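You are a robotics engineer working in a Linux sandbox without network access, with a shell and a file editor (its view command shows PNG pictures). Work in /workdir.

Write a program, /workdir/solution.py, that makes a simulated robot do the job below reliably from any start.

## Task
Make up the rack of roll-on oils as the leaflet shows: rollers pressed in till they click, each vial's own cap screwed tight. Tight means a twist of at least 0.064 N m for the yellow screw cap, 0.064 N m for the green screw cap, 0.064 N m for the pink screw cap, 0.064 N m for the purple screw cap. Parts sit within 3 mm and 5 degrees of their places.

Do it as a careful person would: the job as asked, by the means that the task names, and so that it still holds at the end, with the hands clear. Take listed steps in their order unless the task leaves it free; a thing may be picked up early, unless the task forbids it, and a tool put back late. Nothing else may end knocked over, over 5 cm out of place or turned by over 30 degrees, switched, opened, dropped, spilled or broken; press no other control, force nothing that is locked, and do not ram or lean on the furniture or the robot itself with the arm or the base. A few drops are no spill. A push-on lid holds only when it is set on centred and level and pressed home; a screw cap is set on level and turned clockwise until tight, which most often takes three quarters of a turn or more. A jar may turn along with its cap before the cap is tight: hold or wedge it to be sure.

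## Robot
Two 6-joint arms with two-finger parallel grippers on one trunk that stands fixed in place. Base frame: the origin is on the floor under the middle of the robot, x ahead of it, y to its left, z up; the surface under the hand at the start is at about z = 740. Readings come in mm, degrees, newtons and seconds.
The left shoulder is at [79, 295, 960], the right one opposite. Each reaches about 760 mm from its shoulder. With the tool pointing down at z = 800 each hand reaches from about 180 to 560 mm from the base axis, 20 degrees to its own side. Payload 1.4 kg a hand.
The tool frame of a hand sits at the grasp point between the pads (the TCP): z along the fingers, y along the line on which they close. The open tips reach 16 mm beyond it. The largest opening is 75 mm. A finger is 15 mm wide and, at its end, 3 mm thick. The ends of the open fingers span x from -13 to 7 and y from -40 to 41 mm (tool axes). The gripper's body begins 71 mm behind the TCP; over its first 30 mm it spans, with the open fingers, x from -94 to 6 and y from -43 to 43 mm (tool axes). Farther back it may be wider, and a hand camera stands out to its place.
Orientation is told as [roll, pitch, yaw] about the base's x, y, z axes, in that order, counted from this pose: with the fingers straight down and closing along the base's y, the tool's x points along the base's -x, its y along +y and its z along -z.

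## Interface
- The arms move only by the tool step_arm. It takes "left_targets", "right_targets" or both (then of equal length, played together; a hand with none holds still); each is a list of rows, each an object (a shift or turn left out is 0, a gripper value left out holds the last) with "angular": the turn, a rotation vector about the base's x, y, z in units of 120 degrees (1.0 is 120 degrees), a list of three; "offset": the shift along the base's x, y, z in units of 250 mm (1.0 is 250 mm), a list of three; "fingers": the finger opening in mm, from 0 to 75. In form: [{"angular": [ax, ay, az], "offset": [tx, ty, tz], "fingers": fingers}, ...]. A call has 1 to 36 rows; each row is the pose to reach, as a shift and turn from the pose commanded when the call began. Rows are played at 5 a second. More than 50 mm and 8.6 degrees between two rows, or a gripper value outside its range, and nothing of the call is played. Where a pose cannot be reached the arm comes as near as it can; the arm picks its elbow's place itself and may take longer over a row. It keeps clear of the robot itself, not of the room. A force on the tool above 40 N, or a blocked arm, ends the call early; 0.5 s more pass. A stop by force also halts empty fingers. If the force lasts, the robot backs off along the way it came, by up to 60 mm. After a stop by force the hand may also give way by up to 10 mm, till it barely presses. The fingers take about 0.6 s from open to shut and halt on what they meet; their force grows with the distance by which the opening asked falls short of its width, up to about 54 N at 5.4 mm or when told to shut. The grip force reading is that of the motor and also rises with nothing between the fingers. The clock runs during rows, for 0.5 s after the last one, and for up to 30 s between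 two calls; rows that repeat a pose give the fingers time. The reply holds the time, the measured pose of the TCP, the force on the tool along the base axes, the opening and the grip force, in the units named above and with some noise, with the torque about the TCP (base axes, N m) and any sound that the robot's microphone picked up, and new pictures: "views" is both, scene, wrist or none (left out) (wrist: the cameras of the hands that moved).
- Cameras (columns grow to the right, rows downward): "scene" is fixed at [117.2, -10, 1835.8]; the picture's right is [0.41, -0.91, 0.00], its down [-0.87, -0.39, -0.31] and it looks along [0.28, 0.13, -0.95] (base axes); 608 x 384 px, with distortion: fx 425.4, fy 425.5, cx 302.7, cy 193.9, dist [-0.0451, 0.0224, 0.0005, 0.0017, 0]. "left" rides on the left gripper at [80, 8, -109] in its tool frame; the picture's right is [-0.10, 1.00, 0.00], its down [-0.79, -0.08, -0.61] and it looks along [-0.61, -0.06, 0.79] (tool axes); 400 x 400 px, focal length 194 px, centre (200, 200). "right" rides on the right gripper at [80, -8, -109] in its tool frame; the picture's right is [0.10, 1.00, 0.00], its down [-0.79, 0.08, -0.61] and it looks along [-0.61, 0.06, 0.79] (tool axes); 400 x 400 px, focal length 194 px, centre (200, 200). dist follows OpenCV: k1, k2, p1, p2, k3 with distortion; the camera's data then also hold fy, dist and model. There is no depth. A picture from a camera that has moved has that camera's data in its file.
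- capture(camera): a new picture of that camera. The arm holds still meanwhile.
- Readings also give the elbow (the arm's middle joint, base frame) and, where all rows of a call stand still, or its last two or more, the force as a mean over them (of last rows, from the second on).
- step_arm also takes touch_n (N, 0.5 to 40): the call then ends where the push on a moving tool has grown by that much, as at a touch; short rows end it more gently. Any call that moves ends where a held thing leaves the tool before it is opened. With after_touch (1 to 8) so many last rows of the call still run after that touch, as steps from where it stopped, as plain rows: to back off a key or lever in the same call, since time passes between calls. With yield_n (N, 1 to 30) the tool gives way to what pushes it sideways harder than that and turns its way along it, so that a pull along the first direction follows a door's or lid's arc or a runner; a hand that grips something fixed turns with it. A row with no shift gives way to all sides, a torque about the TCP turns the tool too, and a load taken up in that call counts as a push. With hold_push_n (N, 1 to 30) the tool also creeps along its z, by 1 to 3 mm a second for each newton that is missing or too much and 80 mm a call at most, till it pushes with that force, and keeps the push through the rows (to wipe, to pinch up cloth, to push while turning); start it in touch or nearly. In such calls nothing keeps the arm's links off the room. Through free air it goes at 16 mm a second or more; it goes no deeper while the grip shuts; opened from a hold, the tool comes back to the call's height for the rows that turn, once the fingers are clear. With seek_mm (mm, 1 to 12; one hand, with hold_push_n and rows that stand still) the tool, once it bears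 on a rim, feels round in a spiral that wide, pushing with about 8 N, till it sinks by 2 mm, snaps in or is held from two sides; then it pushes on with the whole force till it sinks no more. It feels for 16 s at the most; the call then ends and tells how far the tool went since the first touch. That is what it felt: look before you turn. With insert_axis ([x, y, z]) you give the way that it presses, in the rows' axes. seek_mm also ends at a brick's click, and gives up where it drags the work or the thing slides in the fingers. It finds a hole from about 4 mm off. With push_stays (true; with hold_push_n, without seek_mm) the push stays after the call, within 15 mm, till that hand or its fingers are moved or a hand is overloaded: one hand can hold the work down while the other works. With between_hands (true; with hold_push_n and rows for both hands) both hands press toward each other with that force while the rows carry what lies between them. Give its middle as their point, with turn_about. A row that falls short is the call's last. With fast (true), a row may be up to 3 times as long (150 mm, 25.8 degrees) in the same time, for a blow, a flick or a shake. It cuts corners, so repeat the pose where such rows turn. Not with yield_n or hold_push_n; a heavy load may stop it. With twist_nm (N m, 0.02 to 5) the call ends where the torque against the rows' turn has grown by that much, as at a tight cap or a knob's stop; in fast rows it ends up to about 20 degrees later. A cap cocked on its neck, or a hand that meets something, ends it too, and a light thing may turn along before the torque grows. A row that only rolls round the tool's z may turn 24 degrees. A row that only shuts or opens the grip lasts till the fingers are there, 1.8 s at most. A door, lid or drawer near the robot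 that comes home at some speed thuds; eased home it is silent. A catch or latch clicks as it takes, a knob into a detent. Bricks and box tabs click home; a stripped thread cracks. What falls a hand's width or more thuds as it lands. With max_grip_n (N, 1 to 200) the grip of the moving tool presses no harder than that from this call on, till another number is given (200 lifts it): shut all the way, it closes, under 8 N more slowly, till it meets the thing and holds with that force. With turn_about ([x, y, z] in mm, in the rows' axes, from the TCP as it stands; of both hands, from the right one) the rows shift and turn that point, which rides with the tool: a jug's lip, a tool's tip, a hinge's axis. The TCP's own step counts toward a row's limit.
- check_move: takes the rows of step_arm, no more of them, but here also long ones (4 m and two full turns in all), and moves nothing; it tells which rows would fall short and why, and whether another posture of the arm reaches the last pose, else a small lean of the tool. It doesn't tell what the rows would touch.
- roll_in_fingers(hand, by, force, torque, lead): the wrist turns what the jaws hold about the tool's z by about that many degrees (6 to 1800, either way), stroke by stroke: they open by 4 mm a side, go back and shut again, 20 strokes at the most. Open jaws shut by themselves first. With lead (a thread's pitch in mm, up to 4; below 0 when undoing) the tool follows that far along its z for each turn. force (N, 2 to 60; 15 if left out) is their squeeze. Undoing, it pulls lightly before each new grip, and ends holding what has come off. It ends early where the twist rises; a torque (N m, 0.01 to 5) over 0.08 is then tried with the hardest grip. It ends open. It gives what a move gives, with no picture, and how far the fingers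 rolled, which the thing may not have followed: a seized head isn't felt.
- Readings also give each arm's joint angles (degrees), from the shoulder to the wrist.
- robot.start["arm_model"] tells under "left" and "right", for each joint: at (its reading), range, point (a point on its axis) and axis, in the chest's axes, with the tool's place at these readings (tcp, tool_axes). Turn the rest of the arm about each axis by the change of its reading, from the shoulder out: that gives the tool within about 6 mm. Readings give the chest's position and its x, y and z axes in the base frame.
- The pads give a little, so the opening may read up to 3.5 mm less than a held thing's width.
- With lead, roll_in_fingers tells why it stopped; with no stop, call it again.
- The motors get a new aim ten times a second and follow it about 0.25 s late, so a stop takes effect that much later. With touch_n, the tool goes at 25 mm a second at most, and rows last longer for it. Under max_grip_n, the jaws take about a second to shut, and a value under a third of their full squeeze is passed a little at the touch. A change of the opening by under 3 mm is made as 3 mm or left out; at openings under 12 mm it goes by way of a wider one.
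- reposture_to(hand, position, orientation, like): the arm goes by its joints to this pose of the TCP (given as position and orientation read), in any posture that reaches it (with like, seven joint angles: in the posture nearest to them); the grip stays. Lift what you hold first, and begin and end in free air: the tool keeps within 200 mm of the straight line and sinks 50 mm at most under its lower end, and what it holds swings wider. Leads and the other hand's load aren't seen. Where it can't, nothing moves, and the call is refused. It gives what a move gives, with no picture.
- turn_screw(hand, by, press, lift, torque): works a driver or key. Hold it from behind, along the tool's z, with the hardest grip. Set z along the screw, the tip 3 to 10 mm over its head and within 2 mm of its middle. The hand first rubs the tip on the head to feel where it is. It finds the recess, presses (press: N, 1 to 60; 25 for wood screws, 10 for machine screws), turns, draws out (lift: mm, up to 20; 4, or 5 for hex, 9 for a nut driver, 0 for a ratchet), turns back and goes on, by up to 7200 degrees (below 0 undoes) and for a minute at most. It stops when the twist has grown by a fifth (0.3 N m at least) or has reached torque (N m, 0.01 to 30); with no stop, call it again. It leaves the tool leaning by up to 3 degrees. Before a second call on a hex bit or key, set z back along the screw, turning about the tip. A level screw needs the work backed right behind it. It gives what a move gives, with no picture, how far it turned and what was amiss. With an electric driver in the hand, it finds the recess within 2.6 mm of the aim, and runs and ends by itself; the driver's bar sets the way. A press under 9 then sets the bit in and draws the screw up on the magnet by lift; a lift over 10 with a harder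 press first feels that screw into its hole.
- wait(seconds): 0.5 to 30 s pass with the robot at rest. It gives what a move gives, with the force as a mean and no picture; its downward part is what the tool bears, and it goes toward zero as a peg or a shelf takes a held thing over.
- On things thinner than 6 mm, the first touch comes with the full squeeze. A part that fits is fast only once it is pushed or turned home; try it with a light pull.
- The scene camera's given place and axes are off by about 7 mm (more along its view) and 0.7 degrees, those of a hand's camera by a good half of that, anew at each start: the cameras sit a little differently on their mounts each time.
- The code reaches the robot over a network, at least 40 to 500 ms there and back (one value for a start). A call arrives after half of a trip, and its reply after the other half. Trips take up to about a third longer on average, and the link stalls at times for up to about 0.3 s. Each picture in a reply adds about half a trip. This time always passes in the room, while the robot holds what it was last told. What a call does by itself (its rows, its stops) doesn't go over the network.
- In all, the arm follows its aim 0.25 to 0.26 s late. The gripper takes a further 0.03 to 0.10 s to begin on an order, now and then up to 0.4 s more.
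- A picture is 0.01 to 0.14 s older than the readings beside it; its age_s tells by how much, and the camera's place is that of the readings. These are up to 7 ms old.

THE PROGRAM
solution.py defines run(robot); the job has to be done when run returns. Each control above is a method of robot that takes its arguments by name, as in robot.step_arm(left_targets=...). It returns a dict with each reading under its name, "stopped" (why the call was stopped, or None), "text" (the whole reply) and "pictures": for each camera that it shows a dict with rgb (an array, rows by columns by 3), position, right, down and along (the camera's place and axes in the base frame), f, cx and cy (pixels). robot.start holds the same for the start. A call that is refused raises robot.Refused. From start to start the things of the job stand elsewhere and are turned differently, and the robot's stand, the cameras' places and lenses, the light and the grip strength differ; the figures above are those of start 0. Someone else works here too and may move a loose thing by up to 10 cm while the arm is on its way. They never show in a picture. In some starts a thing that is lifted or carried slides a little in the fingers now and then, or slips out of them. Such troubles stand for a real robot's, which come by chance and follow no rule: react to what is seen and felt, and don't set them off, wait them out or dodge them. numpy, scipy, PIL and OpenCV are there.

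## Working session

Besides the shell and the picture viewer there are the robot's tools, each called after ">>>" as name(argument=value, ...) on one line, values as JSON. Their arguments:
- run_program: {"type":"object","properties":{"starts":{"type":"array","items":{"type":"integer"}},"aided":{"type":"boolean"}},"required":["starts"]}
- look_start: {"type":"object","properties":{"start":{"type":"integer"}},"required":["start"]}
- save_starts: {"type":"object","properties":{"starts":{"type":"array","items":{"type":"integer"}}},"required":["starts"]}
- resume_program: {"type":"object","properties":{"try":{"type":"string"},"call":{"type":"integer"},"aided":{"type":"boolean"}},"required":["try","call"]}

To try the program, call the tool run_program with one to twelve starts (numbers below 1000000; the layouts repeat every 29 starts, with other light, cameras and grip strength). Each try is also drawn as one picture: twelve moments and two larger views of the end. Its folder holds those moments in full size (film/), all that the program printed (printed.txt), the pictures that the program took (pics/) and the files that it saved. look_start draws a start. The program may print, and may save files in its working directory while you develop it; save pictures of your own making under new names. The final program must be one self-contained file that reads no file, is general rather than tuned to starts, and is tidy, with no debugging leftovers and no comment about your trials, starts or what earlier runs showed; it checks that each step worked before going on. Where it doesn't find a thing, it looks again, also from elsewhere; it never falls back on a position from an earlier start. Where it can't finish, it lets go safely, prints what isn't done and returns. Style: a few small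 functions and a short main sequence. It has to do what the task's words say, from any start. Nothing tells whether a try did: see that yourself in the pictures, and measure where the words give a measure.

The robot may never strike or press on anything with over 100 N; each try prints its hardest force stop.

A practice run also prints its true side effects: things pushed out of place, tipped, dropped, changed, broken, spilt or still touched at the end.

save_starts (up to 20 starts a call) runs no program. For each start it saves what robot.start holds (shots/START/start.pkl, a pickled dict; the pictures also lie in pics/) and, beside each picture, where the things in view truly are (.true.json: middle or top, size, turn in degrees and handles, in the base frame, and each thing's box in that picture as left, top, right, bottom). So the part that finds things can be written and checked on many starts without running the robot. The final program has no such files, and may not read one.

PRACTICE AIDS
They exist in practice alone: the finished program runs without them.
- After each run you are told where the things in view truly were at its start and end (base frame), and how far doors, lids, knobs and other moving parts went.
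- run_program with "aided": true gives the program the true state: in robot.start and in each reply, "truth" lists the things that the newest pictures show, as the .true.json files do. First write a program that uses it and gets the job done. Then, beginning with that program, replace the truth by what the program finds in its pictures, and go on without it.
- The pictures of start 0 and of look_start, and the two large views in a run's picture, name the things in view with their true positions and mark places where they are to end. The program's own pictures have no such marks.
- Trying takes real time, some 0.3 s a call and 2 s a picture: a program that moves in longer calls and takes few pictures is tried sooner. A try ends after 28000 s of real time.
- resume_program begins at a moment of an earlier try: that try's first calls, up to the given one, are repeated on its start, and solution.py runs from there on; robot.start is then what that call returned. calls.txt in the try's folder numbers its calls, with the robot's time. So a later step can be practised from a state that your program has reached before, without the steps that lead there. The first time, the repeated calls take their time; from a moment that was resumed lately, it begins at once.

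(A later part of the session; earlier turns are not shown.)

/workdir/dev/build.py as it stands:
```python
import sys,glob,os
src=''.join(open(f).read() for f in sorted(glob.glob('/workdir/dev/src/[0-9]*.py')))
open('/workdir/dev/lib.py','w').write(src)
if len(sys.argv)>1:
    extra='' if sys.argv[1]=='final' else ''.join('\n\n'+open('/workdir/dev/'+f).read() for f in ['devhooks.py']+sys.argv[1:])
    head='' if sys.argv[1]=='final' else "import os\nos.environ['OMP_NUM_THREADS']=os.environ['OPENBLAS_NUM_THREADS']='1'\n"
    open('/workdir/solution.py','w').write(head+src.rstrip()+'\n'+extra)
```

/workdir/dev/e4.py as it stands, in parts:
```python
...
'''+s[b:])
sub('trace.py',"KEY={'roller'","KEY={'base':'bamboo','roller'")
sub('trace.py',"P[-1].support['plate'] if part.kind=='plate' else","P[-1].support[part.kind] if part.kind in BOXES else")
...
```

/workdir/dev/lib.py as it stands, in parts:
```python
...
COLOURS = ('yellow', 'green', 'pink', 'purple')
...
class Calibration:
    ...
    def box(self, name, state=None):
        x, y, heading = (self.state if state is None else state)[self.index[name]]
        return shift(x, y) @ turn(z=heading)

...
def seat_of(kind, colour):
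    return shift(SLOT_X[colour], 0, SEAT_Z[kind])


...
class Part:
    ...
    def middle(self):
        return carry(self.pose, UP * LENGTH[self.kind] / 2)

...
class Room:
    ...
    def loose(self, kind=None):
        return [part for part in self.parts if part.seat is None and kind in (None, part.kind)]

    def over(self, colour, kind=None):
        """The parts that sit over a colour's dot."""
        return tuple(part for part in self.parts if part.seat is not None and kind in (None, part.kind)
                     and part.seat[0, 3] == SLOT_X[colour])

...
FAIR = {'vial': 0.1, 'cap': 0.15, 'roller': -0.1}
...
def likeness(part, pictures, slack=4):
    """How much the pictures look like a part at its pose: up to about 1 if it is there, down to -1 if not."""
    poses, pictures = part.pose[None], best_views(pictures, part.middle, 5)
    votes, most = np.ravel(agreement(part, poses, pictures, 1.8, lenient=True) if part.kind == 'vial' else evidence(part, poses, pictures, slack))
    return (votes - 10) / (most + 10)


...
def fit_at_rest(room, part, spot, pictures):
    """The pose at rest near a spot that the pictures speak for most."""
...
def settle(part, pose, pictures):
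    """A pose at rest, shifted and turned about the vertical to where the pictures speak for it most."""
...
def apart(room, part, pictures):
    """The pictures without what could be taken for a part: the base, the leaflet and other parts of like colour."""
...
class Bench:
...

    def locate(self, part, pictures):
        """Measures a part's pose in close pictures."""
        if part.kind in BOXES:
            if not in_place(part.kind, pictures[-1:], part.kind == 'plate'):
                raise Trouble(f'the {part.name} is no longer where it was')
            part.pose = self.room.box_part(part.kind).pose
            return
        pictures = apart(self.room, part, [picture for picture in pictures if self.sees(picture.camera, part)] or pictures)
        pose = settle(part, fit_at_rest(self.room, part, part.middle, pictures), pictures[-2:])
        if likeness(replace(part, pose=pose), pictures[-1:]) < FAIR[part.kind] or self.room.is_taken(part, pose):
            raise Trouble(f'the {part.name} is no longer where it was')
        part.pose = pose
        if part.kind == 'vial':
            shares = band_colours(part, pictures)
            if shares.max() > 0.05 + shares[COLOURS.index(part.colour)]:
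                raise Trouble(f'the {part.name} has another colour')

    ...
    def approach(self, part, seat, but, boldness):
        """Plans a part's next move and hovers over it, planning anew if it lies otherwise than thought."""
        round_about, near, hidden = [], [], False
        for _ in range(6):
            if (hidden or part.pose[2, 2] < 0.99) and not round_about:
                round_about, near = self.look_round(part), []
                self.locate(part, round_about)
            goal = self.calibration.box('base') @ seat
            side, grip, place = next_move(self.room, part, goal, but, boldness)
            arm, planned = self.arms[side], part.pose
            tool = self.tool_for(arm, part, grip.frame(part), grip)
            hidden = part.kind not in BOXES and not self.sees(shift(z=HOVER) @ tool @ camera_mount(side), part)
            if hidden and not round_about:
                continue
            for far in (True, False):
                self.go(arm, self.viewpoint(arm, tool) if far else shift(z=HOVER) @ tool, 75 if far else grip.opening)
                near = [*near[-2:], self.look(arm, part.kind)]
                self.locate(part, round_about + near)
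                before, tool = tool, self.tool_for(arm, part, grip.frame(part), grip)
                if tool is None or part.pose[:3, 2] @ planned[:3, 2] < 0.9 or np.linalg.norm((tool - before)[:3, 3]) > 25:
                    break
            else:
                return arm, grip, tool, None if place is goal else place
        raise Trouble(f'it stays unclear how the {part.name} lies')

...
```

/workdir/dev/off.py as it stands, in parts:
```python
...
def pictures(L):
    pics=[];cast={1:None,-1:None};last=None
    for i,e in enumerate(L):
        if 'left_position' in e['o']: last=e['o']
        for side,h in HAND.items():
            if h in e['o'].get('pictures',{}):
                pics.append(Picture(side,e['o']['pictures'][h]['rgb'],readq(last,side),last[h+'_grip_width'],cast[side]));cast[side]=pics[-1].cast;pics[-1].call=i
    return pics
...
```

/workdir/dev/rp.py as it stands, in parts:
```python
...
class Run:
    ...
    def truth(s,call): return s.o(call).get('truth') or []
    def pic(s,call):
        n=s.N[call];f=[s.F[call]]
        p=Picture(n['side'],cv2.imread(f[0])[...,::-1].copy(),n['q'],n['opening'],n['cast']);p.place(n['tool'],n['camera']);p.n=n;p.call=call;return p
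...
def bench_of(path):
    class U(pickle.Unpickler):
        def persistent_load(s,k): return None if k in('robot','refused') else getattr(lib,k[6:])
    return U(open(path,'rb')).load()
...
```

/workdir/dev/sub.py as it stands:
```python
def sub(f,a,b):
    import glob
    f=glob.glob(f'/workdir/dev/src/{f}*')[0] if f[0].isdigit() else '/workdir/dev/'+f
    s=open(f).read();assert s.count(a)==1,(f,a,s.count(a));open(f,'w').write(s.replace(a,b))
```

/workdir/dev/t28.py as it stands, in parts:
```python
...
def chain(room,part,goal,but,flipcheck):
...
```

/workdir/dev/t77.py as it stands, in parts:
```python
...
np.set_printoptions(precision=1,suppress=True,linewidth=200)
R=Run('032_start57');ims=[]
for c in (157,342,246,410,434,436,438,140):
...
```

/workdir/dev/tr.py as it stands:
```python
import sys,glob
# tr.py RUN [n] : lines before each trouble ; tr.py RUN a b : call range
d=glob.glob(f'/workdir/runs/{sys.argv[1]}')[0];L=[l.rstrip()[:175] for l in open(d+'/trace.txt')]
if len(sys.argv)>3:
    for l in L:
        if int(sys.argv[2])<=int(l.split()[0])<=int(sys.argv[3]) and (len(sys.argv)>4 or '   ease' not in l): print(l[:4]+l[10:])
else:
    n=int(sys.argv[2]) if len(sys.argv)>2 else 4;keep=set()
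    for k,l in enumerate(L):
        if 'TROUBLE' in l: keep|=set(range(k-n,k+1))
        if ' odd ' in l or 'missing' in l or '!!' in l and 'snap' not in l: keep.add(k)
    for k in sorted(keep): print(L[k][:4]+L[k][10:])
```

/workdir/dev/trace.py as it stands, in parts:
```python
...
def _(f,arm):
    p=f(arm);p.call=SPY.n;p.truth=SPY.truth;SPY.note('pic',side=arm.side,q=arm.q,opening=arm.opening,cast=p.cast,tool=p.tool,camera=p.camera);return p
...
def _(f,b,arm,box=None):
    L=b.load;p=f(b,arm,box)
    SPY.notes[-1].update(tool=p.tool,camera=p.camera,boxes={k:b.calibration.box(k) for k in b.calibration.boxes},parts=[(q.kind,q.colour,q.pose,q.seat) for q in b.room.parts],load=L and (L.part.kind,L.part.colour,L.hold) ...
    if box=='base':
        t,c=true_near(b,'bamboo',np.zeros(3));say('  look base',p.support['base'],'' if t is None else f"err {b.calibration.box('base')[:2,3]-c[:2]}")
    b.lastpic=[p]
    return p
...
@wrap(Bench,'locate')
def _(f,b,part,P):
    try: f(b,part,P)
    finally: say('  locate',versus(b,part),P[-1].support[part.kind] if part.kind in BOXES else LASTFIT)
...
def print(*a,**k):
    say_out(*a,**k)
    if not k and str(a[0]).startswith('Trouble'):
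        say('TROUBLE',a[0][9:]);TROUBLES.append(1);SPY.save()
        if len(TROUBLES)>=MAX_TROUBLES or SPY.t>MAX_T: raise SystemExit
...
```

View /workdir/view/a.png

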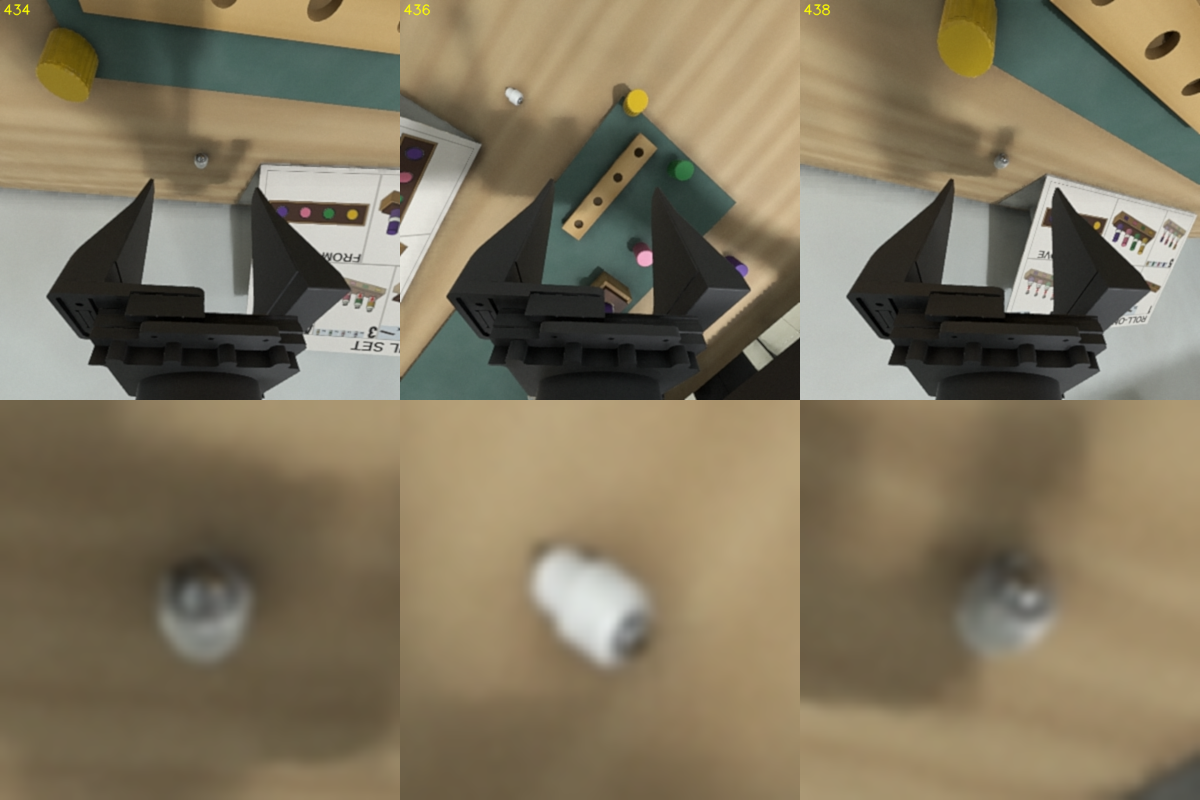

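```bash
cd /workdir/dev; python3 - <<'E'
from sub import sub
sub('70_','''    def locate(self, part, pictures):
        """Measures a part's pose in close pictures."""''','''    def locate(self, part, pictures, newest=1):
        """Measures a part's pose in close pictures, of which the newest must bear it out."""''')
sub('70_',"if likeness(replace(part, pose=pose), pictures[-1:]) < FAIR","if likeness(replace(part, pose=pose), pictures[-newest:]) < FAIR")
sub('70_',"self.locate(part, round_about)\n","self.locate(part, round_about, 3)\n")
import re
s=open('trace.py').read().replace("def _(f,b,part,P):\n    try: f(b,part,P)","def _(f,b,part,P,*a):\n    try: f(b,part,P,*a)");open('trace.py','w').write(s)
E
python3 build.py; python3 - <<'E'
from rp import *
R=Run('032_start57');calls=[434,436,438]
room=R.room(438);P=[R.pic(c) for c in calls]
part=[p for p in room.parts if p.kind=='roller' and p.pose is not None and p.middle[0]>700][0]
P=apart(room,part,P)
pose=settle(part,fit_at_rest(room,part,part.middle,P),P[-2:]);q=replace(part,pose=pose)
print(q.middle,pose[:3,2],likeness(q,P),[likeness(q,[p]) for p in P])
for t in R.truth(436):
    if 'insert' in t['name']: print(t['centre'],t['tilt'],t['yaw'])
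for c in sorted(R.N)[:14]:
    for t in R.truth(c):
        if 'insert' in t['name'] and t['centre'][0]>680: print(c,t['centre'],t['tilt'])
E
```

```text
[ 734.9 -216.5  748.4] [-1.   -0.03  0.  ] 0.1599250506632491 [np.float64(0.20790323733886984), np.float64(0.29204292013377753), np.float64(-0.21035987598367742)]
[447.0, 59.0, 832.0] 0 113.0
[446.0, 4.0, 832.0] 0 28.0
[446.0, 114.0, 832.0] 0 47.0
[734.0, -215.0, 748.0] 90 -87.0
```

```bash
sleep 420; cat /tmp/t28a.txt /tmp/t28b.txt | sort -n | cut -c1-330
```

```text
0 40 
1 39 
2 26 
3 34 roller[668, -8]T90: l-40(7,1,0) l10(0,0,0)|roller[668, -8]T90: l140(6,1,2) r-40(3,1,0) l10(0,0,0)
4 33 roller[514, 10]T135: r-120(3,1,2) l-40(2,1,0) l10(0,0,0)
5 15 
6 27 
7 25 roller[692, 125]T90: l43.75L(3,0,1) r90(0,0,0) l55(1,0,0) l10(0,0,0)
8 20 
9 22 
10 18 
11 31 pink vial[677, 344]T90: l35L(0,0,0) l100(0,0,1) r60(1,0,1) l10(0,0,0)
12 26 
13 26 
14 15 
15 29 
16 24 
17 27 roller[697, 121]T135: l45.0L(0,0,0) l140(1,0,2) r55(3,0,0) l10(0,0,0)
18 21 
19 22 
20 59 roller[339, -58]T90: r40.0L(0,0,1) r-90(1,0,0) r55(2,0,0) l10(0,0,0)|roller[339, -58]T90: r40.0L(0,0,1) l100(0,0,0) r55(2,0,0) l10(0,0,0)
21 16 
22 10 
23 32 
24 16 pink cap[564, -253]T0: r20(0,0,0) sweep108@20
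25 10 pink cap[475, -150]T0: r20(0,0,0) sweep108@20
26 8 
27 20 pink cap[661, -308]T0: r30(0,0,0) sweep108@20
28 8 
```

```bash
cd /workdir/dev; cat > t82.py <<'E'
from rp import *
from t28 import chain
for run,cp,calls in (('032_start56','cp_131_fit_rolleryellow',(141,354-14)),('032_start36',None,())):
    R=Run(run)
    cp=glob.glob(R.dir+'/cp_*fit_rolleryellow.pkl')[0]
    b=bench_of(cp);room=b.room
    for p,col in zip(sorted(room.loose('roller'),key=lambda p:p.middle[0]),COLOURS):
        goal=b.calibration.box('base')@seat_of('roller',col)
        print(run,chain(room,p,goal,room.over(col),0))
E
python3 t82.py
```

```text
032_start56 ('roller[424, -123]T0: l25(0,0,0)', np.float64(0.02742452277588199))
032_start56 ('roller[505, -352]T90: r100(0,0,0) l55(2,0,0) l15(0,0,0)', np.float64(2.0628960951351507))
032_start56 ('roller[658, 48]T0: l45(0,0,0) l20(0,0,0)', np.float64(0.1255309012704473))
032_start56 ('roller[700, -42]T0: r53.75L(11,0,3) r20(0,0,0)', np.float64(14.431053363351182))
032_start36 ('roller[488, -68]T0: l25(1,0,0)', np.float64(0.8854380451900976))
032_start36 ('roller[547, -91]T0: l40(0,0,0) l10(0,0,0)', np.float64(0.06336632013350417))
032_start36 ('roller[665, 12]T0: r50(0,0,0) l15(0,0,0)', np.float64(0.0022749350171348388))
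032_start36 ('roller[693, 125]T90: l46.25L(4,0,1) r90(0,0,0) l55(1,0,0) r20(0,0,0)', np.float64(13.796991973582612))
```

```bash
cd /workdir/dev; python3 build.py trace.py; cp -r src src_033
```

```text
(no output)
```

>>> run_program(starts=[57,56,114,94,91,93,107,104,98,119,110,115], aided=true)

```text
start 57: the program ran to its end; ended at 1211 s after 528 calls; force stops 0; side effects: none; picture: runs/033_start57/film.png
truly, at the start (base frame, mm): bamboo base middle [445.0, 30.0, 763.0], turned -90.0 degrees; hole plate middle [545.0, 40.0, 756.0], turned -90.0 degrees; yellow oil vial middle [525.0, 210.0, 786.0], turned -90.0 degrees; green oil vial middle [411.0, 339.0, 786.0], turned -59.0 degrees; pink oil vial middle [600.0, 328.0, 786.0], turned -46.0 degrees; purple oil vial middle [420.0, 206.0, 786.0], turned -40.0 degrees; roller insert middle [618.0, -87.0, 760.0], turned 93.0 degrees; yellow screw cap middle [606.0, -308.0, 763.0], turned -82.0 degrees; roller insert middle [646.0, -4.0, 751.0], turned -80.0 degrees; green screw cap middle [499.0, -285.0, 763.0], turned 17.0 degrees; roller insert middle [388.0, -128.0, 760.0], turned 17.0 degrees; pink screw cap middle [451.0, -155.0, 763.0], turned -93.0 degrees; roller insert middle [622.0, -235.0, 760.0], turned -133.0 degrees; purple screw cap middle [307.0, -231.0, 754.0], turned -36.0 degrees; oil board middle [505.0, 30.0, 744.0], turned -90.0 degrees; roller block middle [560.0, -198.0, 755.0], turned -90.0 degrees
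truly, at the end (base frame, mm): bamboo base middle [448.0, 34.0, 763.0], turned -92.0 degrees; hole plate middle [448.0, 34.0, 778.0], turned -92.0 degrees; yellow oil vial middle [449.0, 119.0, 792.0], turned 67.0 degrees; green oil vial middle [448.0, 63.0, 792.0], turned 83.0 degrees; pink oil vial middle [447.0, 6.0, 792.0], turned -12.0 degrees; purple oil vial middle [444.0, -49.0, 792.0], turned 86.0 degrees; yellow screw cap middle [449.0, 119.0, 833.0], turned -45.0 degrees; roller insert middle [444.0, -49.0, 832.0], turned 38.0 degrees; green screw cap middle [448.0, 63.0, 833.0], turned 61.0 degrees; pink screw cap middle [447.0, 6.0, 833.0], turned -168.0 degrees; purple screw cap middle [444.0, -49.0, 833.0], turned -46.0 degrees
The rack is made up.
calls 528 t 1211 cpu 41 MB 414

start 56: the program ran to its end; ended at 1725 s after 799 calls; force stops 0; side effects: none; picture: runs/033_start56/film.png
truly, at the start (base frame, mm): bamboo base middle [495.0, 30.0, 763.0], turned -90.0 degrees; hole plate middle [595.0, 40.0, 756.0], turned -90.0 degrees; yellow oil vial middle [515.0, 280.0, 786.0], turned 75.0 degrees; green oil vial middle [465.0, 265.0, 786.0], turned 125.0 degrees; pink oil vial middle [597.0, 351.0, 786.0], turned -167.0 degrees; purple oil vial middle [460.0, 188.0, 786.0], turned 46.0 degrees; roller insert middle [698.0, -39.0, 751.0], turned 179.0 degrees; yellow screw cap middle [538.0, -167.0, 763.0], turned 99.0 degrees; roller insert middle [655.0, 51.0, 760.0], turned -175.0 degrees; green screw cap middle [475.0, -132.0, 763.0], turned 64.0 degrees; roller insert middle [424.0, -120.0, 748.0], turned -179.0 degrees; pink screw cap middle [661.0, -308.0, 763.0], turned -89.0 degrees; roller insert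 middle [507.0, -350.0, 748.0], turned -70.0 degrees; purple screw cap middle [444.0, -263.0, 763.0], turned 60.0 degrees; roller block middle [610.0, -198.0, 755.0], turned -90.0 degrees; oil board middle [555.0, 30.0, 744.0], turned -90.0 degrees
truly, at the end (base frame, mm): bamboo base middle [496.0, 33.0, 763.0], turned -91.0 degrees; hole plate middle [497.0, 34.0, 778.0], turned -91.0 degrees; yellow oil vial middle [498.0, 117.0, 792.0], turned -128.0 degrees; green oil vial middle [497.0, 61.0, 792.0], turned -174.0 degrees; pink oil vial middle [496.0, 5.0, 792.0], turned -69.0 degrees; purple oil vial middle [496.0, -51.0, 792.0], turned -172.0 degrees; roller insert middle [496.0, -51.0, 832.0], turned 6.0 degrees; yellow screw cap middle [498.0, 117.0, 833.0], turned 158.0 degrees; green screw cap middle [497.0, 61.0, 833.0], turned 21.0 degrees; pink screw cap middle [496.0, 5.0, 833.0], turned -55.0 degrees; purple screw cap middle [496.0, -51.0, 833.0], turned 81.0 degrees
Trouble: the fingers did not close on the roller.
Trouble: the fingers met something on their way to the roller.
The rack is made up.
calls 799 t 1725 cpu 87 MB 414

start 114: the program ran to its end; ended at 1877 s after 800 calls; force stops 0; side effects: none; picture: runs/033_start114/film.png
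truly, at the start (base frame, mm): bamboo base middle [495.0, 30.0, 763.0], turned -90.0 degrees; hole plate middle [595.0, 40.0, 756.0], turned -90.0 degrees; yellow oil vial middle [515.0, 280.0, 786.0], turned 75.0 degrees; green oil vial middle [465.0, 265.0, 786.0], turned 125.0 degrees; pink oil vial middle [597.0, 351.0, 786.0], turned -167.0 degrees; purple oil vial middle [460.0, 188.0, 786.0], turned 46.0 degrees; roller insert middle [698.0, -39.0, 751.0], turned 179.0 degrees; yellow screw cap middle [538.0, -167.0, 763.0], turned 99.0 degrees; roller insert middle [655.0, 51.0, 760.0], turned -175.0 degrees; green screw cap middle [475.0, -132.0, 763.0], turned 64.0 degrees; roller insert middle [424.0, -120.0, 748.0], turned -179.0 degrees; pink screw cap middle [661.0, -308.0, 763.0], turned -89.0 degrees; roller insert middle [507.0, -350.0, 748.0], turned -70.0 degrees; purple screw cap middle [444.0, -263.0, 763.0], turned 60.0 degrees; oil board middle [555.0, 30.0, 744.0], turned -90.0 degrees; roller block middle [610.0, -198.0, 755.0], turned -90.0 degrees
truly, at the end (base frame, mm): bamboo base middle [497.0, 33.0, 763.0], turned -91.0 degrees; hole plate middle [498.0, 32.0, 778.0], turned -91.0 degrees; yellow oil vial middle [498.0, 117.0, 792.0], turned -128.0 degrees; green oil vial middle [498.0, 61.0, 792.0], turned -114.0 degrees; pink oil vial middle [497.0, 4.0, 792.0], turned -70.0 degrees; purple oil vial middle [495.0, -52.0, 792.0], turned -170.0 degrees; roller insert middle [495.0, -52.0, 832.0], turned 8.0 degrees; yellow screw cap middle [498.0, 117.0, 833.0], turned 158.0 degrees; green screw cap middle [498.0, 61.0, 833.0], turned 80.0 degrees; pink screw cap middle [497.0, 4.0, 833.0], turned -55.0 degrees; purple screw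 cap middle [495.0, -52.0, 833.0], turned 82.0 degrees
The rack is made up.
calls 800 t 1877 cpu 101 MB 428

start 94: the program ran to its end; ended at 1820 s after 844 calls; force stops 0; side effects: none; picture: runs/033_start94/film.png
truly, at the start (base frame, mm): bamboo base middle [499.0, 82.0, 763.0], turned -91.0 degrees; hole plate middle [599.0, 90.0, 756.0], turned -91.0 degrees; yellow oil vial middle [452.0, 378.0, 786.0], turned 143.0 degrees; green oil vial middle [451.0, 311.0, 786.0], turned 105.0 degrees; pink oil vial middle [678.0, 384.0, 786.0], turned -91.0 degrees; purple oil vial middle [446.0, 255.0, 786.0], turned -144.0 degrees; roller insert middle [664.0, 11.0, 760.0], turned 155.0 degrees; yellow screw cap middle [530.0, -148.0, 763.0], turned -26.0 degrees; roller insert middle [692.0, 125.0, 748.0], turned -48.0 degrees; green screw cap middle [668.0, -207.0, 763.0], turned 111.0 degrees; roller insert middle [545.0, -92.0, 760.0], turned -108.0 degrees; pink screw cap middle [539.0, -239.0, 763.0], turned -57.0 degrees; roller insert middle [487.0, -69.0, 760.0], turned -127.0 degrees; purple screw cap middle [452.0, -208.0, 763.0], turned 58.0 degrees; oil board middle [559.0, 81.0, 744.0], turned -91.0 degrees
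truly, at the end (base frame, mm): bamboo base middle [501.0, 83.0, 763.0], turned -92.0 degrees; hole plate middle [501.0, 83.0, 778.0], turned -92.0 degrees; yellow oil vial middle [503.0, 167.0, 792.0], turned -93.0 degrees; green oil vial middle [501.0, 112.0, 792.0], turned -123.0 degrees; pink oil vial middle [501.0, 56.0, 792.0], turned 99.0 degrees; purple oil vial middle [499.0, -2.0, 792.0], turned -9.0 degrees; yellow screw cap middle [503.0, 167.0, 833.0], turned -18.0 degrees; roller insert middle [499.0, -2.0, 832.0], turned -155.0 degrees; green screw cap middle [501.0, 112.0, 833.0], turned 146.0 degrees; pink screw cap middle [501.0, 56.0, 833.0], turned 27.0 degrees; purple screw cap middle [499.0, -2.0, 833.0], turned 78.0 degrees
Trouble: the purple vial has slid in the fingers.
Trouble: the purple vial has slid in the fingers.
Trouble: the fingers met something on their way to the roller.
The rack is made up.
calls 844 t 1820 cpu 99 MB 461

start 91: the program ran to its end; ended at 1669 s after 672 calls; force stops 0; side effects: none; picture: runs/033_start91/film.png
truly, at the start (base frame, mm): bamboo base middle [452.0, 197.0, 763.0], turned 103.0 degrees; hole plate middle [584.0, 273.0, 756.0], turned -86.0 degrees; yellow oil vial middle [339.0, 457.0, 754.0], turned 90.0 degrees; green oil vial middle [436.0, 378.0, 786.0], turned 12.0 degrees; pink oil vial middle [532.0, 548.0, 777.0], turned -10.0 degrees; purple oil vial middle [419.0, 515.0, 786.0], turned 175.0 degrees; roller insert middle [514.0, 10.0, 758.0], turned -137.0 degrees; yellow screw cap middle [521.0, -192.0, 753.0], turned -166.0 degrees; roller insert middle [606.0, -18.0, 760.0], turned 81.0 degrees; green screw cap middle [465.0, -111.0, 763.0], turned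 10.0 degrees; roller insert middle [651.0, -47.0, 748.0], turned -113.0 degrees; pink screw cap middle [505.0, -64.0, 763.0], turned -47.0 degrees; roller insert middle [461.0, -43.0, 760.0], turned -81.0 degrees; purple screw cap middle [333.0, -23.0, 754.0], turned -145.0 degrees; oil board middle [505.0, 180.0, 744.0], turned -90.0 degrees; roller block middle [560.0, -48.0, 755.0], turned -90.0 degrees
truly, at the end (base frame, mm): bamboo base middle [453.0, 199.0, 763.0], turned 102.0 degrees; hole plate middle [452.0, 199.0, 778.0], turned -78.0 degrees; yellow oil vial middle [469.0, 118.0, 792.0], turned -103.0 degrees; green oil vial middle [458.0, 173.0, 792.0], turned 175.0 degrees; pink oil vial middle [445.0, 228.0, 792.0], turned 130.0 degrees; purple oil vial middle [434.0, 282.0, 792.0], turned -35.0 degrees; yellow screw cap middle [469.0, 118.0, 833.0], turned 40.0 degrees; green screw cap middle [458.0, 173.0, 833.0], turned 38.0 degrees; pink screw cap middle [445.0, 228.0, 833.0], turned -19.0 degrees; purple screw cap middle [434.0, 282.0, 833.0], turned -93.0 degrees
Trouble: the left arm was stopped: stopped in row 5 (left hand): the held thing left the tool; the commanded pose is now the measured one.
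The rack is made up.
calls 672 t 1669 cpu 78 MB 414

start 93: the program ran to its end; ended at 1366 s after 619 calls; force stops 0; side effects: none; picture: runs/033_start93/film.png
truly, at the start (base frame, mm): bamboo base middle [395.0, 86.0, 763.0], turned 104.0 degrees; hole plate middle [545.0, -10.0, 756.0], turned -90.0 degrees; yellow oil vial middle [510.0, 157.0, 786.0], turned -78.0 degrees; green oil vial middle [476.0, 245.0, 786.0], turned 12.0 degrees; pink oil vial middle [562.0, 219.0, 786.0], turned 92.0 degrees; purple oil vial middle [427.0, 362.0, 754.0], turned 2.0 degrees; roller insert middle [599.0, -128.0, 760.0], turned 159.0 degrees; yellow screw cap middle [502.0, -329.0, 763.0], turned 45.0 degrees; roller insert middle [602.0, 81.0, 760.0], turned -103.0 degrees; green screw cap middle [552.0, -389.0, 753.0], turned 0.0 degrees; roller insert middle [475.0, -262.0, 760.0], turned 89.0 degrees; pink screw cap middle [651.0, -292.0, 753.0], turned -92.0 degrees; roller insert middle [400.0, -201.0, 760.0], turned 156.0 degrees; purple screw cap middle [288.0, -303.0, 754.0], turned 95.0 degrees; oil board middle [505.0, -20.0, 744.0], turned -90.0 degrees; roller block middle [560.0, -248.0, 755.0], turned -90.0 degrees
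truly, at the end (base frame, mm): bamboo base middle [420.0, 85.0, 763.0], turned 93.0 degrees; hole plate middle [420.0, 85.0, 778.0], turned -87.0 degrees; green oil vial middle [421.0, 58.0, 792.0], turned 145.0 degrees; pink oil vial middle [418.0, 114.0, 792.0], turned -92.0 degrees; purple oil vial middle [414.0, 170.0, 792.0], turned 134.0 degrees; pink screw cap middle [418.0, 114.0, 833.0], turned 68.0 degrees; purple screw cap middle [414.0, 170.0, 833.0], turned 151.0 degrees
The rack is made up.
calls 619 t 1366 cpu 71 MB 414

start 107: the program ran to its end; ended at 2061 s after 776 calls; force stops 0; side effects: none; picture: runs/033_start107/film.png
truly, at the start (base frame, mm): bamboo base middle [444.0, 87.0, 763.0], turned -91.0 degrees; hole plate middle [584.0, 156.0, 756.0], turned 93.0 degrees; yellow oil vial middle [438.0, 366.0, 786.0], turned 22.0 degrees; green oil vial middle [340.0, 261.0, 754.0], turned -93.0 degrees; pink oil vial middle [560.0, 410.0, 786.0], turned 63.0 degrees; purple oil vial middle [341.0, 403.0, 754.0], turned 95.0 degrees; roller insert middle [632.0, -17.0, 752.0], turned -100.0 degrees; yellow screw cap middle [645.0, -262.0, 753.0], turned 60.0 degrees; roller insert middle [556.0, -74.0, 765.0], turned 53.0 degrees; green screw cap middle [510.0, -224.0, 763.0], turned -85.0 degrees; roller insert middle [339.0, -58.0, 748.0], turned 58.0 degrees; pink screw cap middle [357.0, -32.0, 753.0], turned 98.0 degrees; roller insert middle [594.0, -219.0, 757.0], turned 86.0 degrees; purple screw cap middle [430.0, -300.0, 754.0], turned -53.0 degrees; oil board middle [504.0, 86.0, 744.0], turned -91.0 degrees; roller block middle [557.0, -142.0, 755.0], turned -91.0 degrees
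truly, at the end (base frame, mm): bamboo base middle [446.0, 88.0, 763.0], turned -92.0 degrees; hole plate middle [446.0, 89.0, 778.0], turned 88.0 degrees; yellow oil vial middle [448.0, 174.0, 792.0], turned -179.0 degrees; green oil vial middle [446.0, 118.0, 792.0], turned 11.0 degrees; pink oil vial middle [444.0, 62.0, 792.0], turned -170.0 degrees; purple oil vial middle [442.0, 6.0, 792.0], turned 72.0 degrees; roller insert middle [442.0, 6.0, 832.0], turned 83.0 degrees; yellow screw cap middle [448.0, 174.0, 833.0], turned 141.0 degrees; green screw cap middle [446.0, 118.0, 833.0], turned -42.0 degrees; pink screw cap middle [444.0, 62.0, 833.0], turned -88.0 degrees; purple screw cap middle [442.0, 6.0, 833.0], turned -41.0 degrees
Trouble: the green vial has slid in the fingers.
The rack is made up.
calls 776 t 2061 cpu 105 MB 414

start 104: the program ran to its end; ended at 1472 s after 670 calls; force stops 0; side effects: none; picture: runs/033_start104/film.png
truly, at the start (base frame, mm): bamboo base middle [479.0, 62.0, 763.0], turned -82.0 degrees; hole plate middle [595.0, 90.0, 756.0], turned -90.0 degrees; yellow oil vial middle [437.0, 234.0, 786.0], turned 29.0 degrees; green oil vial middle [387.0, 333.0, 754.0], turned -86.0 degrees; pink oil vial middle [576.0, 379.0, 786.0], turned -42.0 degrees; purple oil vial middle [526.0, 459.0, 754.0], turned 173.0 degrees; roller insert middle [697.0, 121.0, 749.0], turned 97.0 degrees; yellow screw cap middle [553.0, -241.0, 763.0], turned -97.0 degrees; roller insert middle [582.0, -52.0, 760.0], turned 156.0 degrees; green screw cap middle [524.0, -129.0, 763.0], turned 75.0 degrees; roller insert middle [516.0, -194.0, 760.0], turned -123.0 degrees; pink screw cap middle [475.0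, -100.0, 763.0], turned -90.0 degrees; roller insert middle [580.0, -115.0, 760.0], turned 140.0 degrees; purple screw cap middle [320.0, -171.0, 754.0], turned 94.0 degrees; oil board middle [555.0, 80.0, 744.0], turned -90.0 degrees
truly, at the end (base frame, mm): bamboo base middle [480.0, 63.0, 763.0], turned -83.0 degrees; hole plate middle [480.0, 63.0, 778.0], turned -83.0 degrees; yellow oil vial middle [469.0, 147.0, 792.0], turned -179.0 degrees; green oil vial middle [477.0, 91.0, 792.0], turned -95.0 degrees; pink oil vial middle [484.0, 35.0, 792.0], turned 28.0 degrees; purple oil vial middle [491.0, -21.0, 792.0], turned -95.0 degrees; roller insert middle [491.0, -21.0, 832.0], turned -17.0 degrees; yellow screw cap middle [469.0, 147.0, 833.0], turned -44.0 degrees; green screw cap middle [477.0, 91.0, 833.0], turned 93.0 degrees; pink screw cap middle [484.0, 35.0, 833.0], turned -131.0 degrees; purple screw cap middle [491.0, -21.0, 833.0], turned 126.0 degrees
The rack is made up.
calls 670 t 1472 cpu 73 MB 438

start 98: the program ran to its end; ended at 1669 s after 668 calls; force stops 0; side effects: none; picture: runs/033_start98/film.png
truly, at the start (base frame, mm): bamboo base middle [445.0, 130.0, 763.0], turned -90.0 degrees; hole plate middle [545.0, 140.0, 756.0], turned -90.0 degrees; yellow oil vial middle [334.0, 246.0, 754.0], turned -93.0 degrees; green oil vial middle [446.0, 462.0, 786.0], turned -114.0 degrees; pink oil vial middle [677.0, 344.0, 754.0], turned -87.0 degrees; purple oil vial middle [387.0, 297.0, 786.0], turned 71.0 degrees; roller insert middle [609.0, 55.0, 760.0], turned 31.0 degrees; yellow screw cap middle [479.0, -88.0, 763.0], turned -7.0 degrees; roller insert middle [534.0, -88.0, 760.0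], turned 119.0 degrees; green screw cap middle [490.0, -45.0, 763.0], turned -90.0 degrees; roller insert middle [555.0, -201.0, 760.0], turned 88.0 degrees; pink screw cap middle [613.0, -119.0, 763.0], turned -19.0 degrees; roller insert middle [507.0, -224.0, 748.0], turned 24.0 degrees; purple screw cap middle [408.0, -86.0, 763.0], turned 176.0 degrees; oil board middle [505.0, 130.0, 744.0], turned -90.0 degrees; roller block middle [560.0, -98.0, 755.0], turned -90.0 degrees
truly, at the end (base frame, mm): bamboo base middle [447.0, 131.0, 763.0], turned -91.0 degrees; hole plate middle [447.0, 131.0, 778.0], turned -91.0 degrees; yellow oil vial middle [447.0, 216.0, 792.0], turned -11.0 degrees; green oil vial middle [446.0, 160.0, 792.0], turned 30.0 degrees; pink oil vial middle [446.0, 104.0, 792.0], turned 89.0 degrees; purple oil vial middle [444.0, 48.0, 792.0], turned -163.0 degrees; yellow screw cap middle [447.0, 216.0, 833.0], turned 5.0 degrees; green screw cap middle [446.0, 160.0, 833.0], turned -73.0 degrees; pink screw cap middle [446.0, 104.0, 833.0], turned 10.0 degrees; purple screw cap middle [444.0, 48.0, 833.0], turned -164.0 degrees
Trouble: the purple cap is no longer where it was.
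The rack is made up.
calls 668 t 1669 cpu 80 MB 414

start 119: the program ran to its end; ended at 1337 s after 610 calls; force stops 0; side effects: none; picture: runs/033_start119/film.png
truly, at the start (base frame, mm): bamboo base middle [441.0, 169.0, 763.0], turned 100.0 degrees; hole plate middle [545.0, 190.0, 756.0], turned -90.0 degrees; yellow oil vial middle [342.0, 391.0, 754.0], turned -89.0 degrees; green oil vial middle [456.0, 518.0, 786.0], turned 36.0 degrees; pink oil vial middle [604.0, 452.0, 786.0], turned -60.0 degrees; purple oil vial middle [339.0, 287.0, 754.0], turned 95.0 degrees; roller insert middle [668.0, -8.0, 748.0], turned 37.0 degrees; yellow screw cap middle [652.0, -159.0, 753.0], turned 76.0 degrees; roller insert middle [602.0, 203.0, 760.0], turned 161.0 degrees; green screw cap middle [490.0, 5.0, 763.0], turned -90.0 degrees; roller insert middle [488.0, -128.0, 760.0], turned -176.0 degrees; pink screw cap middle [413.0, 0.0, 763.0], turned -135.0 degrees; roller insert middle [634.0, -97.0, 751.0], turned 94.0 degrees; purple screw cap middle [380.0, -205.0, 754.0], turned 33.0 degrees; oil board middle [505.0, 180.0, 744.0], turned -90.0 degrees
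truly, at the end (base frame, mm): bamboo base middle [442.0, 170.0, 763.0], turned 99.0 degrees; hole plate middle [441.0, 171.0, 778.0], turned -81.0 degrees; pink oil vial middle [437.0, 199.0, 792.0], turned 68.0 degrees; purple oil vial middle [427.0, 254.0, 792.0], turned 144.0 degrees; pink screw cap middle [437.0, 199.0, 833.0], turned -134.0 degrees; purple screw cap middle [427.0, 254.0, 833.0], turned 65.0 degrees
The rack is made up.
calls 610 t 1337 cpu 67 MB 414

start 110: the program ran to its end; ended at 1515 s after 682 calls; force stops 0; side effects: none; picture: runs/033_start110/film.png
truly, at the start (base frame, mm): bamboo base middle [445.0, 80.0, 763.0], turned -90.0 degrees; hole plate middle [545.0, 90.0, 756.0], turned -90.0 degrees; yellow oil vial middle [398.0, 278.0, 786.0], turned -78.0 degrees; green oil vial middle [336.0, 346.0, 754.0], turned 96.0 degrees; pink oil vial middle [509.0, 396.0, 786.0], turned 153.0 degrees; purple oil vial middle [453.0, 267.0, 786.0], turned 75.0 degrees; roller insert middle [604.0, -128.0, 760.0], turned 12.0 degrees; yellow screw cap middle [401.0, -80.0, 763.0], turned 97.0 degrees; roller insert middle [594.0, 9.0, 760.0], turned -32.0 degrees; green screw cap middle [651.0, -205.0, 753.0], turned -94.0 degrees; roller insert middle [542.0, -305.0, 748.0], turned 20.0 degrees; pink screw cap middle [486.0, -249.0, 763.0], turned 14.0 degrees; roller insert middle [503.0, -84.0, 760.0], turned 79.0 degrees; purple screw cap middle [359.0, -170.0, 753.0], turned -90.0 degrees; oil board middle [505.0, 80.0, 744.0], turned -90.0 degrees; roller block middle [560.0, -148.0, 755.0], turned -90.0 degrees
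truly, at the end (base frame, mm): bamboo base middle [445.0, 81.0, 763.0], turned -91.0 degrees; hole plate middle [446.0, 82.0, 778.0], turned -91.0 degrees; yellow oil vial middle [446.0, 166.0, 792.0], turned 80.0 degrees; green oil vial middle [445.0, 111.0, 792.0], turned -148.0 degrees; pink oil vial middle [444.0, 53.0, 792.0], turned -95.0 degrees; purple oil vial middle [445.0, -2.0, 792.0], turned -157.0 degrees; yellow screw cap middle [446.0, 166.0, 833.0], turned 119.0 degrees; green screw cap middle [445.0, 111.0, 833.0], turned 15.0 degrees; pink screw cap middle [444.0, 53.0, 833.0], turned 28.0 degrees; purple screw cap middle [445.0, -2.0, 833.0], turned 117.0 degrees
Trouble: the green cap is no longer where it was.
The rack is made up.
calls 682 t 1515 cpu 79 MB 414

start 115: the program ran to its end; ended at 1251 s after 510 calls; force stops 0; side effects: none; picture: runs/033_start115/film.png
truly, at the start (base frame, mm): bamboo base middle [445.0, 30.0, 763.0], turned -90.0 degrees; hole plate middle [545.0, 40.0, 756.0], turned -90.0 degrees; yellow oil vial middle [525.0, 210.0, 786.0], turned -90.0 degrees; green oil vial middle [411.0, 339.0, 786.0], turned -59.0 degrees; pink oil vial middle [600.0, 328.0, 786.0], turned -46.0 degrees; purple oil vial middle [420.0, 206.0, 786.0], turned -40.0 degrees; roller insert middle [618.0, -87.0, 760.0], turned 93.0 degrees; yellow screw cap middle [606.0, -308.0, 763.0], turned -82.0 degrees; roller insert middle [646.0, -4.0, 751.0], turned -80.0 degrees; green screw cap middle [499.0, -285.0, 763.0], turned 17.0 degrees; roller insert middle [388.0, -128.0, 760.0], turned 17.0 degrees; pink screw cap middle [451.0, -155.0, 763.0], turned -93.0 degrees; roller insert middle [622.0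, -235.0, 760.0], turned -133.0 degrees; purple screw cap middle [307.0, -231.0, 754.0], turned -36.0 degrees
truly, at the end (base frame, mm): bamboo base middle [447.0, 32.0, 763.0], turned -91.0 degrees; hole plate middle [447.0, 32.0, 778.0], turned -92.0 degrees; yellow oil vial middle [449.0, 117.0, 792.0], turned 71.0 degrees; green oil vial middle [447.0, 61.0, 792.0], turned 82.0 degrees; pink oil vial middle [446.0, 4.0, 792.0], turned -8.0 degrees; purple oil vial middle [444.0, -51.0, 792.0], turned 86.0 degrees; yellow screw cap middle [449.0, 117.0, 833.0], turned -39.0 degrees; roller insert middle [444.0, -51.0, 832.0], turned 37.0 degrees; green screw cap middle [447.0, 61.0, 833.0], turned 60.0 degrees; pink screw cap middle [446.0, 4.0, 833.0], turned -168.0 degrees; purple screw cap middle [444.0, -51.0, 833.0], turned -45.0 degrees
The rack is made up.
calls 510 t 1251 cpu 41 MB 414
```

```bash
cd /workdir/dev; python3 audit.py 033 | cut -c1-200; for s in 56 94; do echo == $s; python3 tr.py 033_start$s 7; done
```

```text
104 [(540, 4), (540, 4), (540, 4), (540, 4)] [832, 832, 832, 832]
107 [(540, 4), (540, 4), (540, 4), (540, 4)] [832, 832, 832, 832]
110 [(540, 4), (540, 4), (540, 4), (540, 4)] [832, 832, 832, 832]
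114 [(541, 4), (539, 4), (540, 4), (540, 4)] [832, 832, 832, 832]
115 [(540, 4), (540, 4), (541, 4), (539, 4)] [832, 832, 832, 832]
119 [(540, 4), (540, 4), (540, 4), (540, 4)] [832, 832, 832, 832]
56 [(539, 4), (540, 4), (539, 4), (540, 4)] [832, 832, 832, 832]
57 [(540, 4), (539, 4), (540, 4), (540, 4)] [832, 832, 832, 832]
91 [(540, 4), (540, 4), (539, 4), (540, 4)] [832, 832, 832, 832]
93 [(541, 4), (539, 4), (539, 4), (540, 4)] [832, 832, 832, 832]
94 [(540, 4), (540, 4), (540, 4), (540, 4)] [832, 832, 832, 832]
98 [(540, 4), (540, 4), (539, 4), (539, 4)] [832, 832, 832, 832]
== 56
  37   odd roller [ 424. -123.  751.] T0 | true T90 err [-1.1 -2.1  3. ]
 133   look round roller T 135
 141   locate roller [ 424. -121.  748.] T90 | true T90 err [-1.2 -0.4  0.4] q 0.43
 141 plan roller right lean 90 cost 0  -> [312.  -8. 748.] T90
 143   locate roller [ 424. -121.  748.] T90 | true T90 err [-0.9 -0.5  0.4] q 0.21
 145   locate roller [ 424. -122.  748.] T90 | true T90 err [-1.1 -1.4  0.4] q 0.37
 147     ease [ 420.1 -118.8  760.9] off [0.7 1.  1.2] [ 0.1 -0.2  0. ]
 148   pick opening 0.0
 148 TROUBLE the fingers did not close on the roller.
 185   odd roller [423. -60. 751.] T0 | true T90 err [-1.5 -0.9  3. ]
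 337   release roller [495.1  58.5 819.8]
 339 STEP fit_roller pink
 339 plan roller left lean 45 cost 0  -> [ 320. -100.  740.] T0
 341   locate roller [656.  50. 760.] T0 | true T0 err [-1.5  1.8  0. ] q 0.59
 343   locate roller [656.  50. 760.] T0 | true T0 err [-1.2  1.6  0. ] q 0.44
 345     ease [648.9  56.8 772.9] off [ 0.9 -0.5  3.9] [-0.  -0.3  0.1]
 345   pick opening 28.8
 345 TROUBLE the fingers met something on their way to the roller.
== 94
  37   odd roller [698. 130. 749.] T135 | true T90 err [2.9 3.  1.2]
 125 plan purple vial left lean 20 cost 0  -> goal
 127   locate purple vial [448. 257. 786.] T0 | true T0 err [-1.5 -0.8  0. ] q 0.61
 129   locate purple vial [448. 256. 786.] T0 | true T0 err [-1.3 -1.1  0. ] q 0.61
 131     ease [445.9 256.7 802.3] off [-1.  -0.3 -0.8] [ 0.1  0.2 -0. ]
 134   load 28.0 true-est in tool [-1.6  1.8  0.2] T0/0
 134   pick opening 28.0 true-est in tool [-1.6  1.8  0.2] T0/0
 136   load 28.0 true-est in tool [4.7 2.2 9.9] T2/0
 136 TROUBLE the purple vial has slid in the fingers.
 175   odd roller [695. 127. 749.] T135 | true T90 err [-0.1  0.   1.2]
 193   release purple vial [298.8 140.1 741. ]
 195 plan purple vial right lean 20 cost 0  -> goal
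 198   locate purple vial [298. 140. 777.] T0 | true T0 err [-2.4 -1.3  0. ] q 0.60
 200   locate purple vial [298. 140. 777.] T0 | true T0 err [-2.3 -1.3  0. ] q 0.73
 202     ease [296.7 137.6 793.3] off [0.3 0.5 0.6] [ 0.  -0.  -0.1]
 205   load 25.5 true-est in tool [ 5.7  0.6 20.7] T1/0
 205   pick opening 25.5 true-est in tool [ 5.7  0.6 20.7] T1/0
 205 TROUBLE the purple vial has slid in the fingers.
 239   odd roller [695. 125. 749.] T135 | true T90 err [ 0.1 -2.2  1.2]
 417   look round roller T 90
 424   locate roller [322.  -1. 748.] T90 | true T90 err [-1.4 -1.8  0.4] q 0.30
 424 plan roller left lean 55 cost 0  -> [380. -80. 740.] T0
 426   locate roller [322.  -1. 748.] T90 | true T90 err [-1.6 -1.7  0.4] q 0.16
 428   locate roller [322.  -0. 748.] T90 | true T90 err [-1.6 -1.   0.4] q 0.16
 430     ease [330.3   7.4 759.5] off [13.  -7.8 13.5] [-2.  -3.4  0.1]
 430   pick opening 28.7
 430 TROUBLE the fingers met something on their way to the roller.
 466   odd roller [322.  -2. 751.] T0 | true T90 err [-2.5 -2.1  3. ]
```

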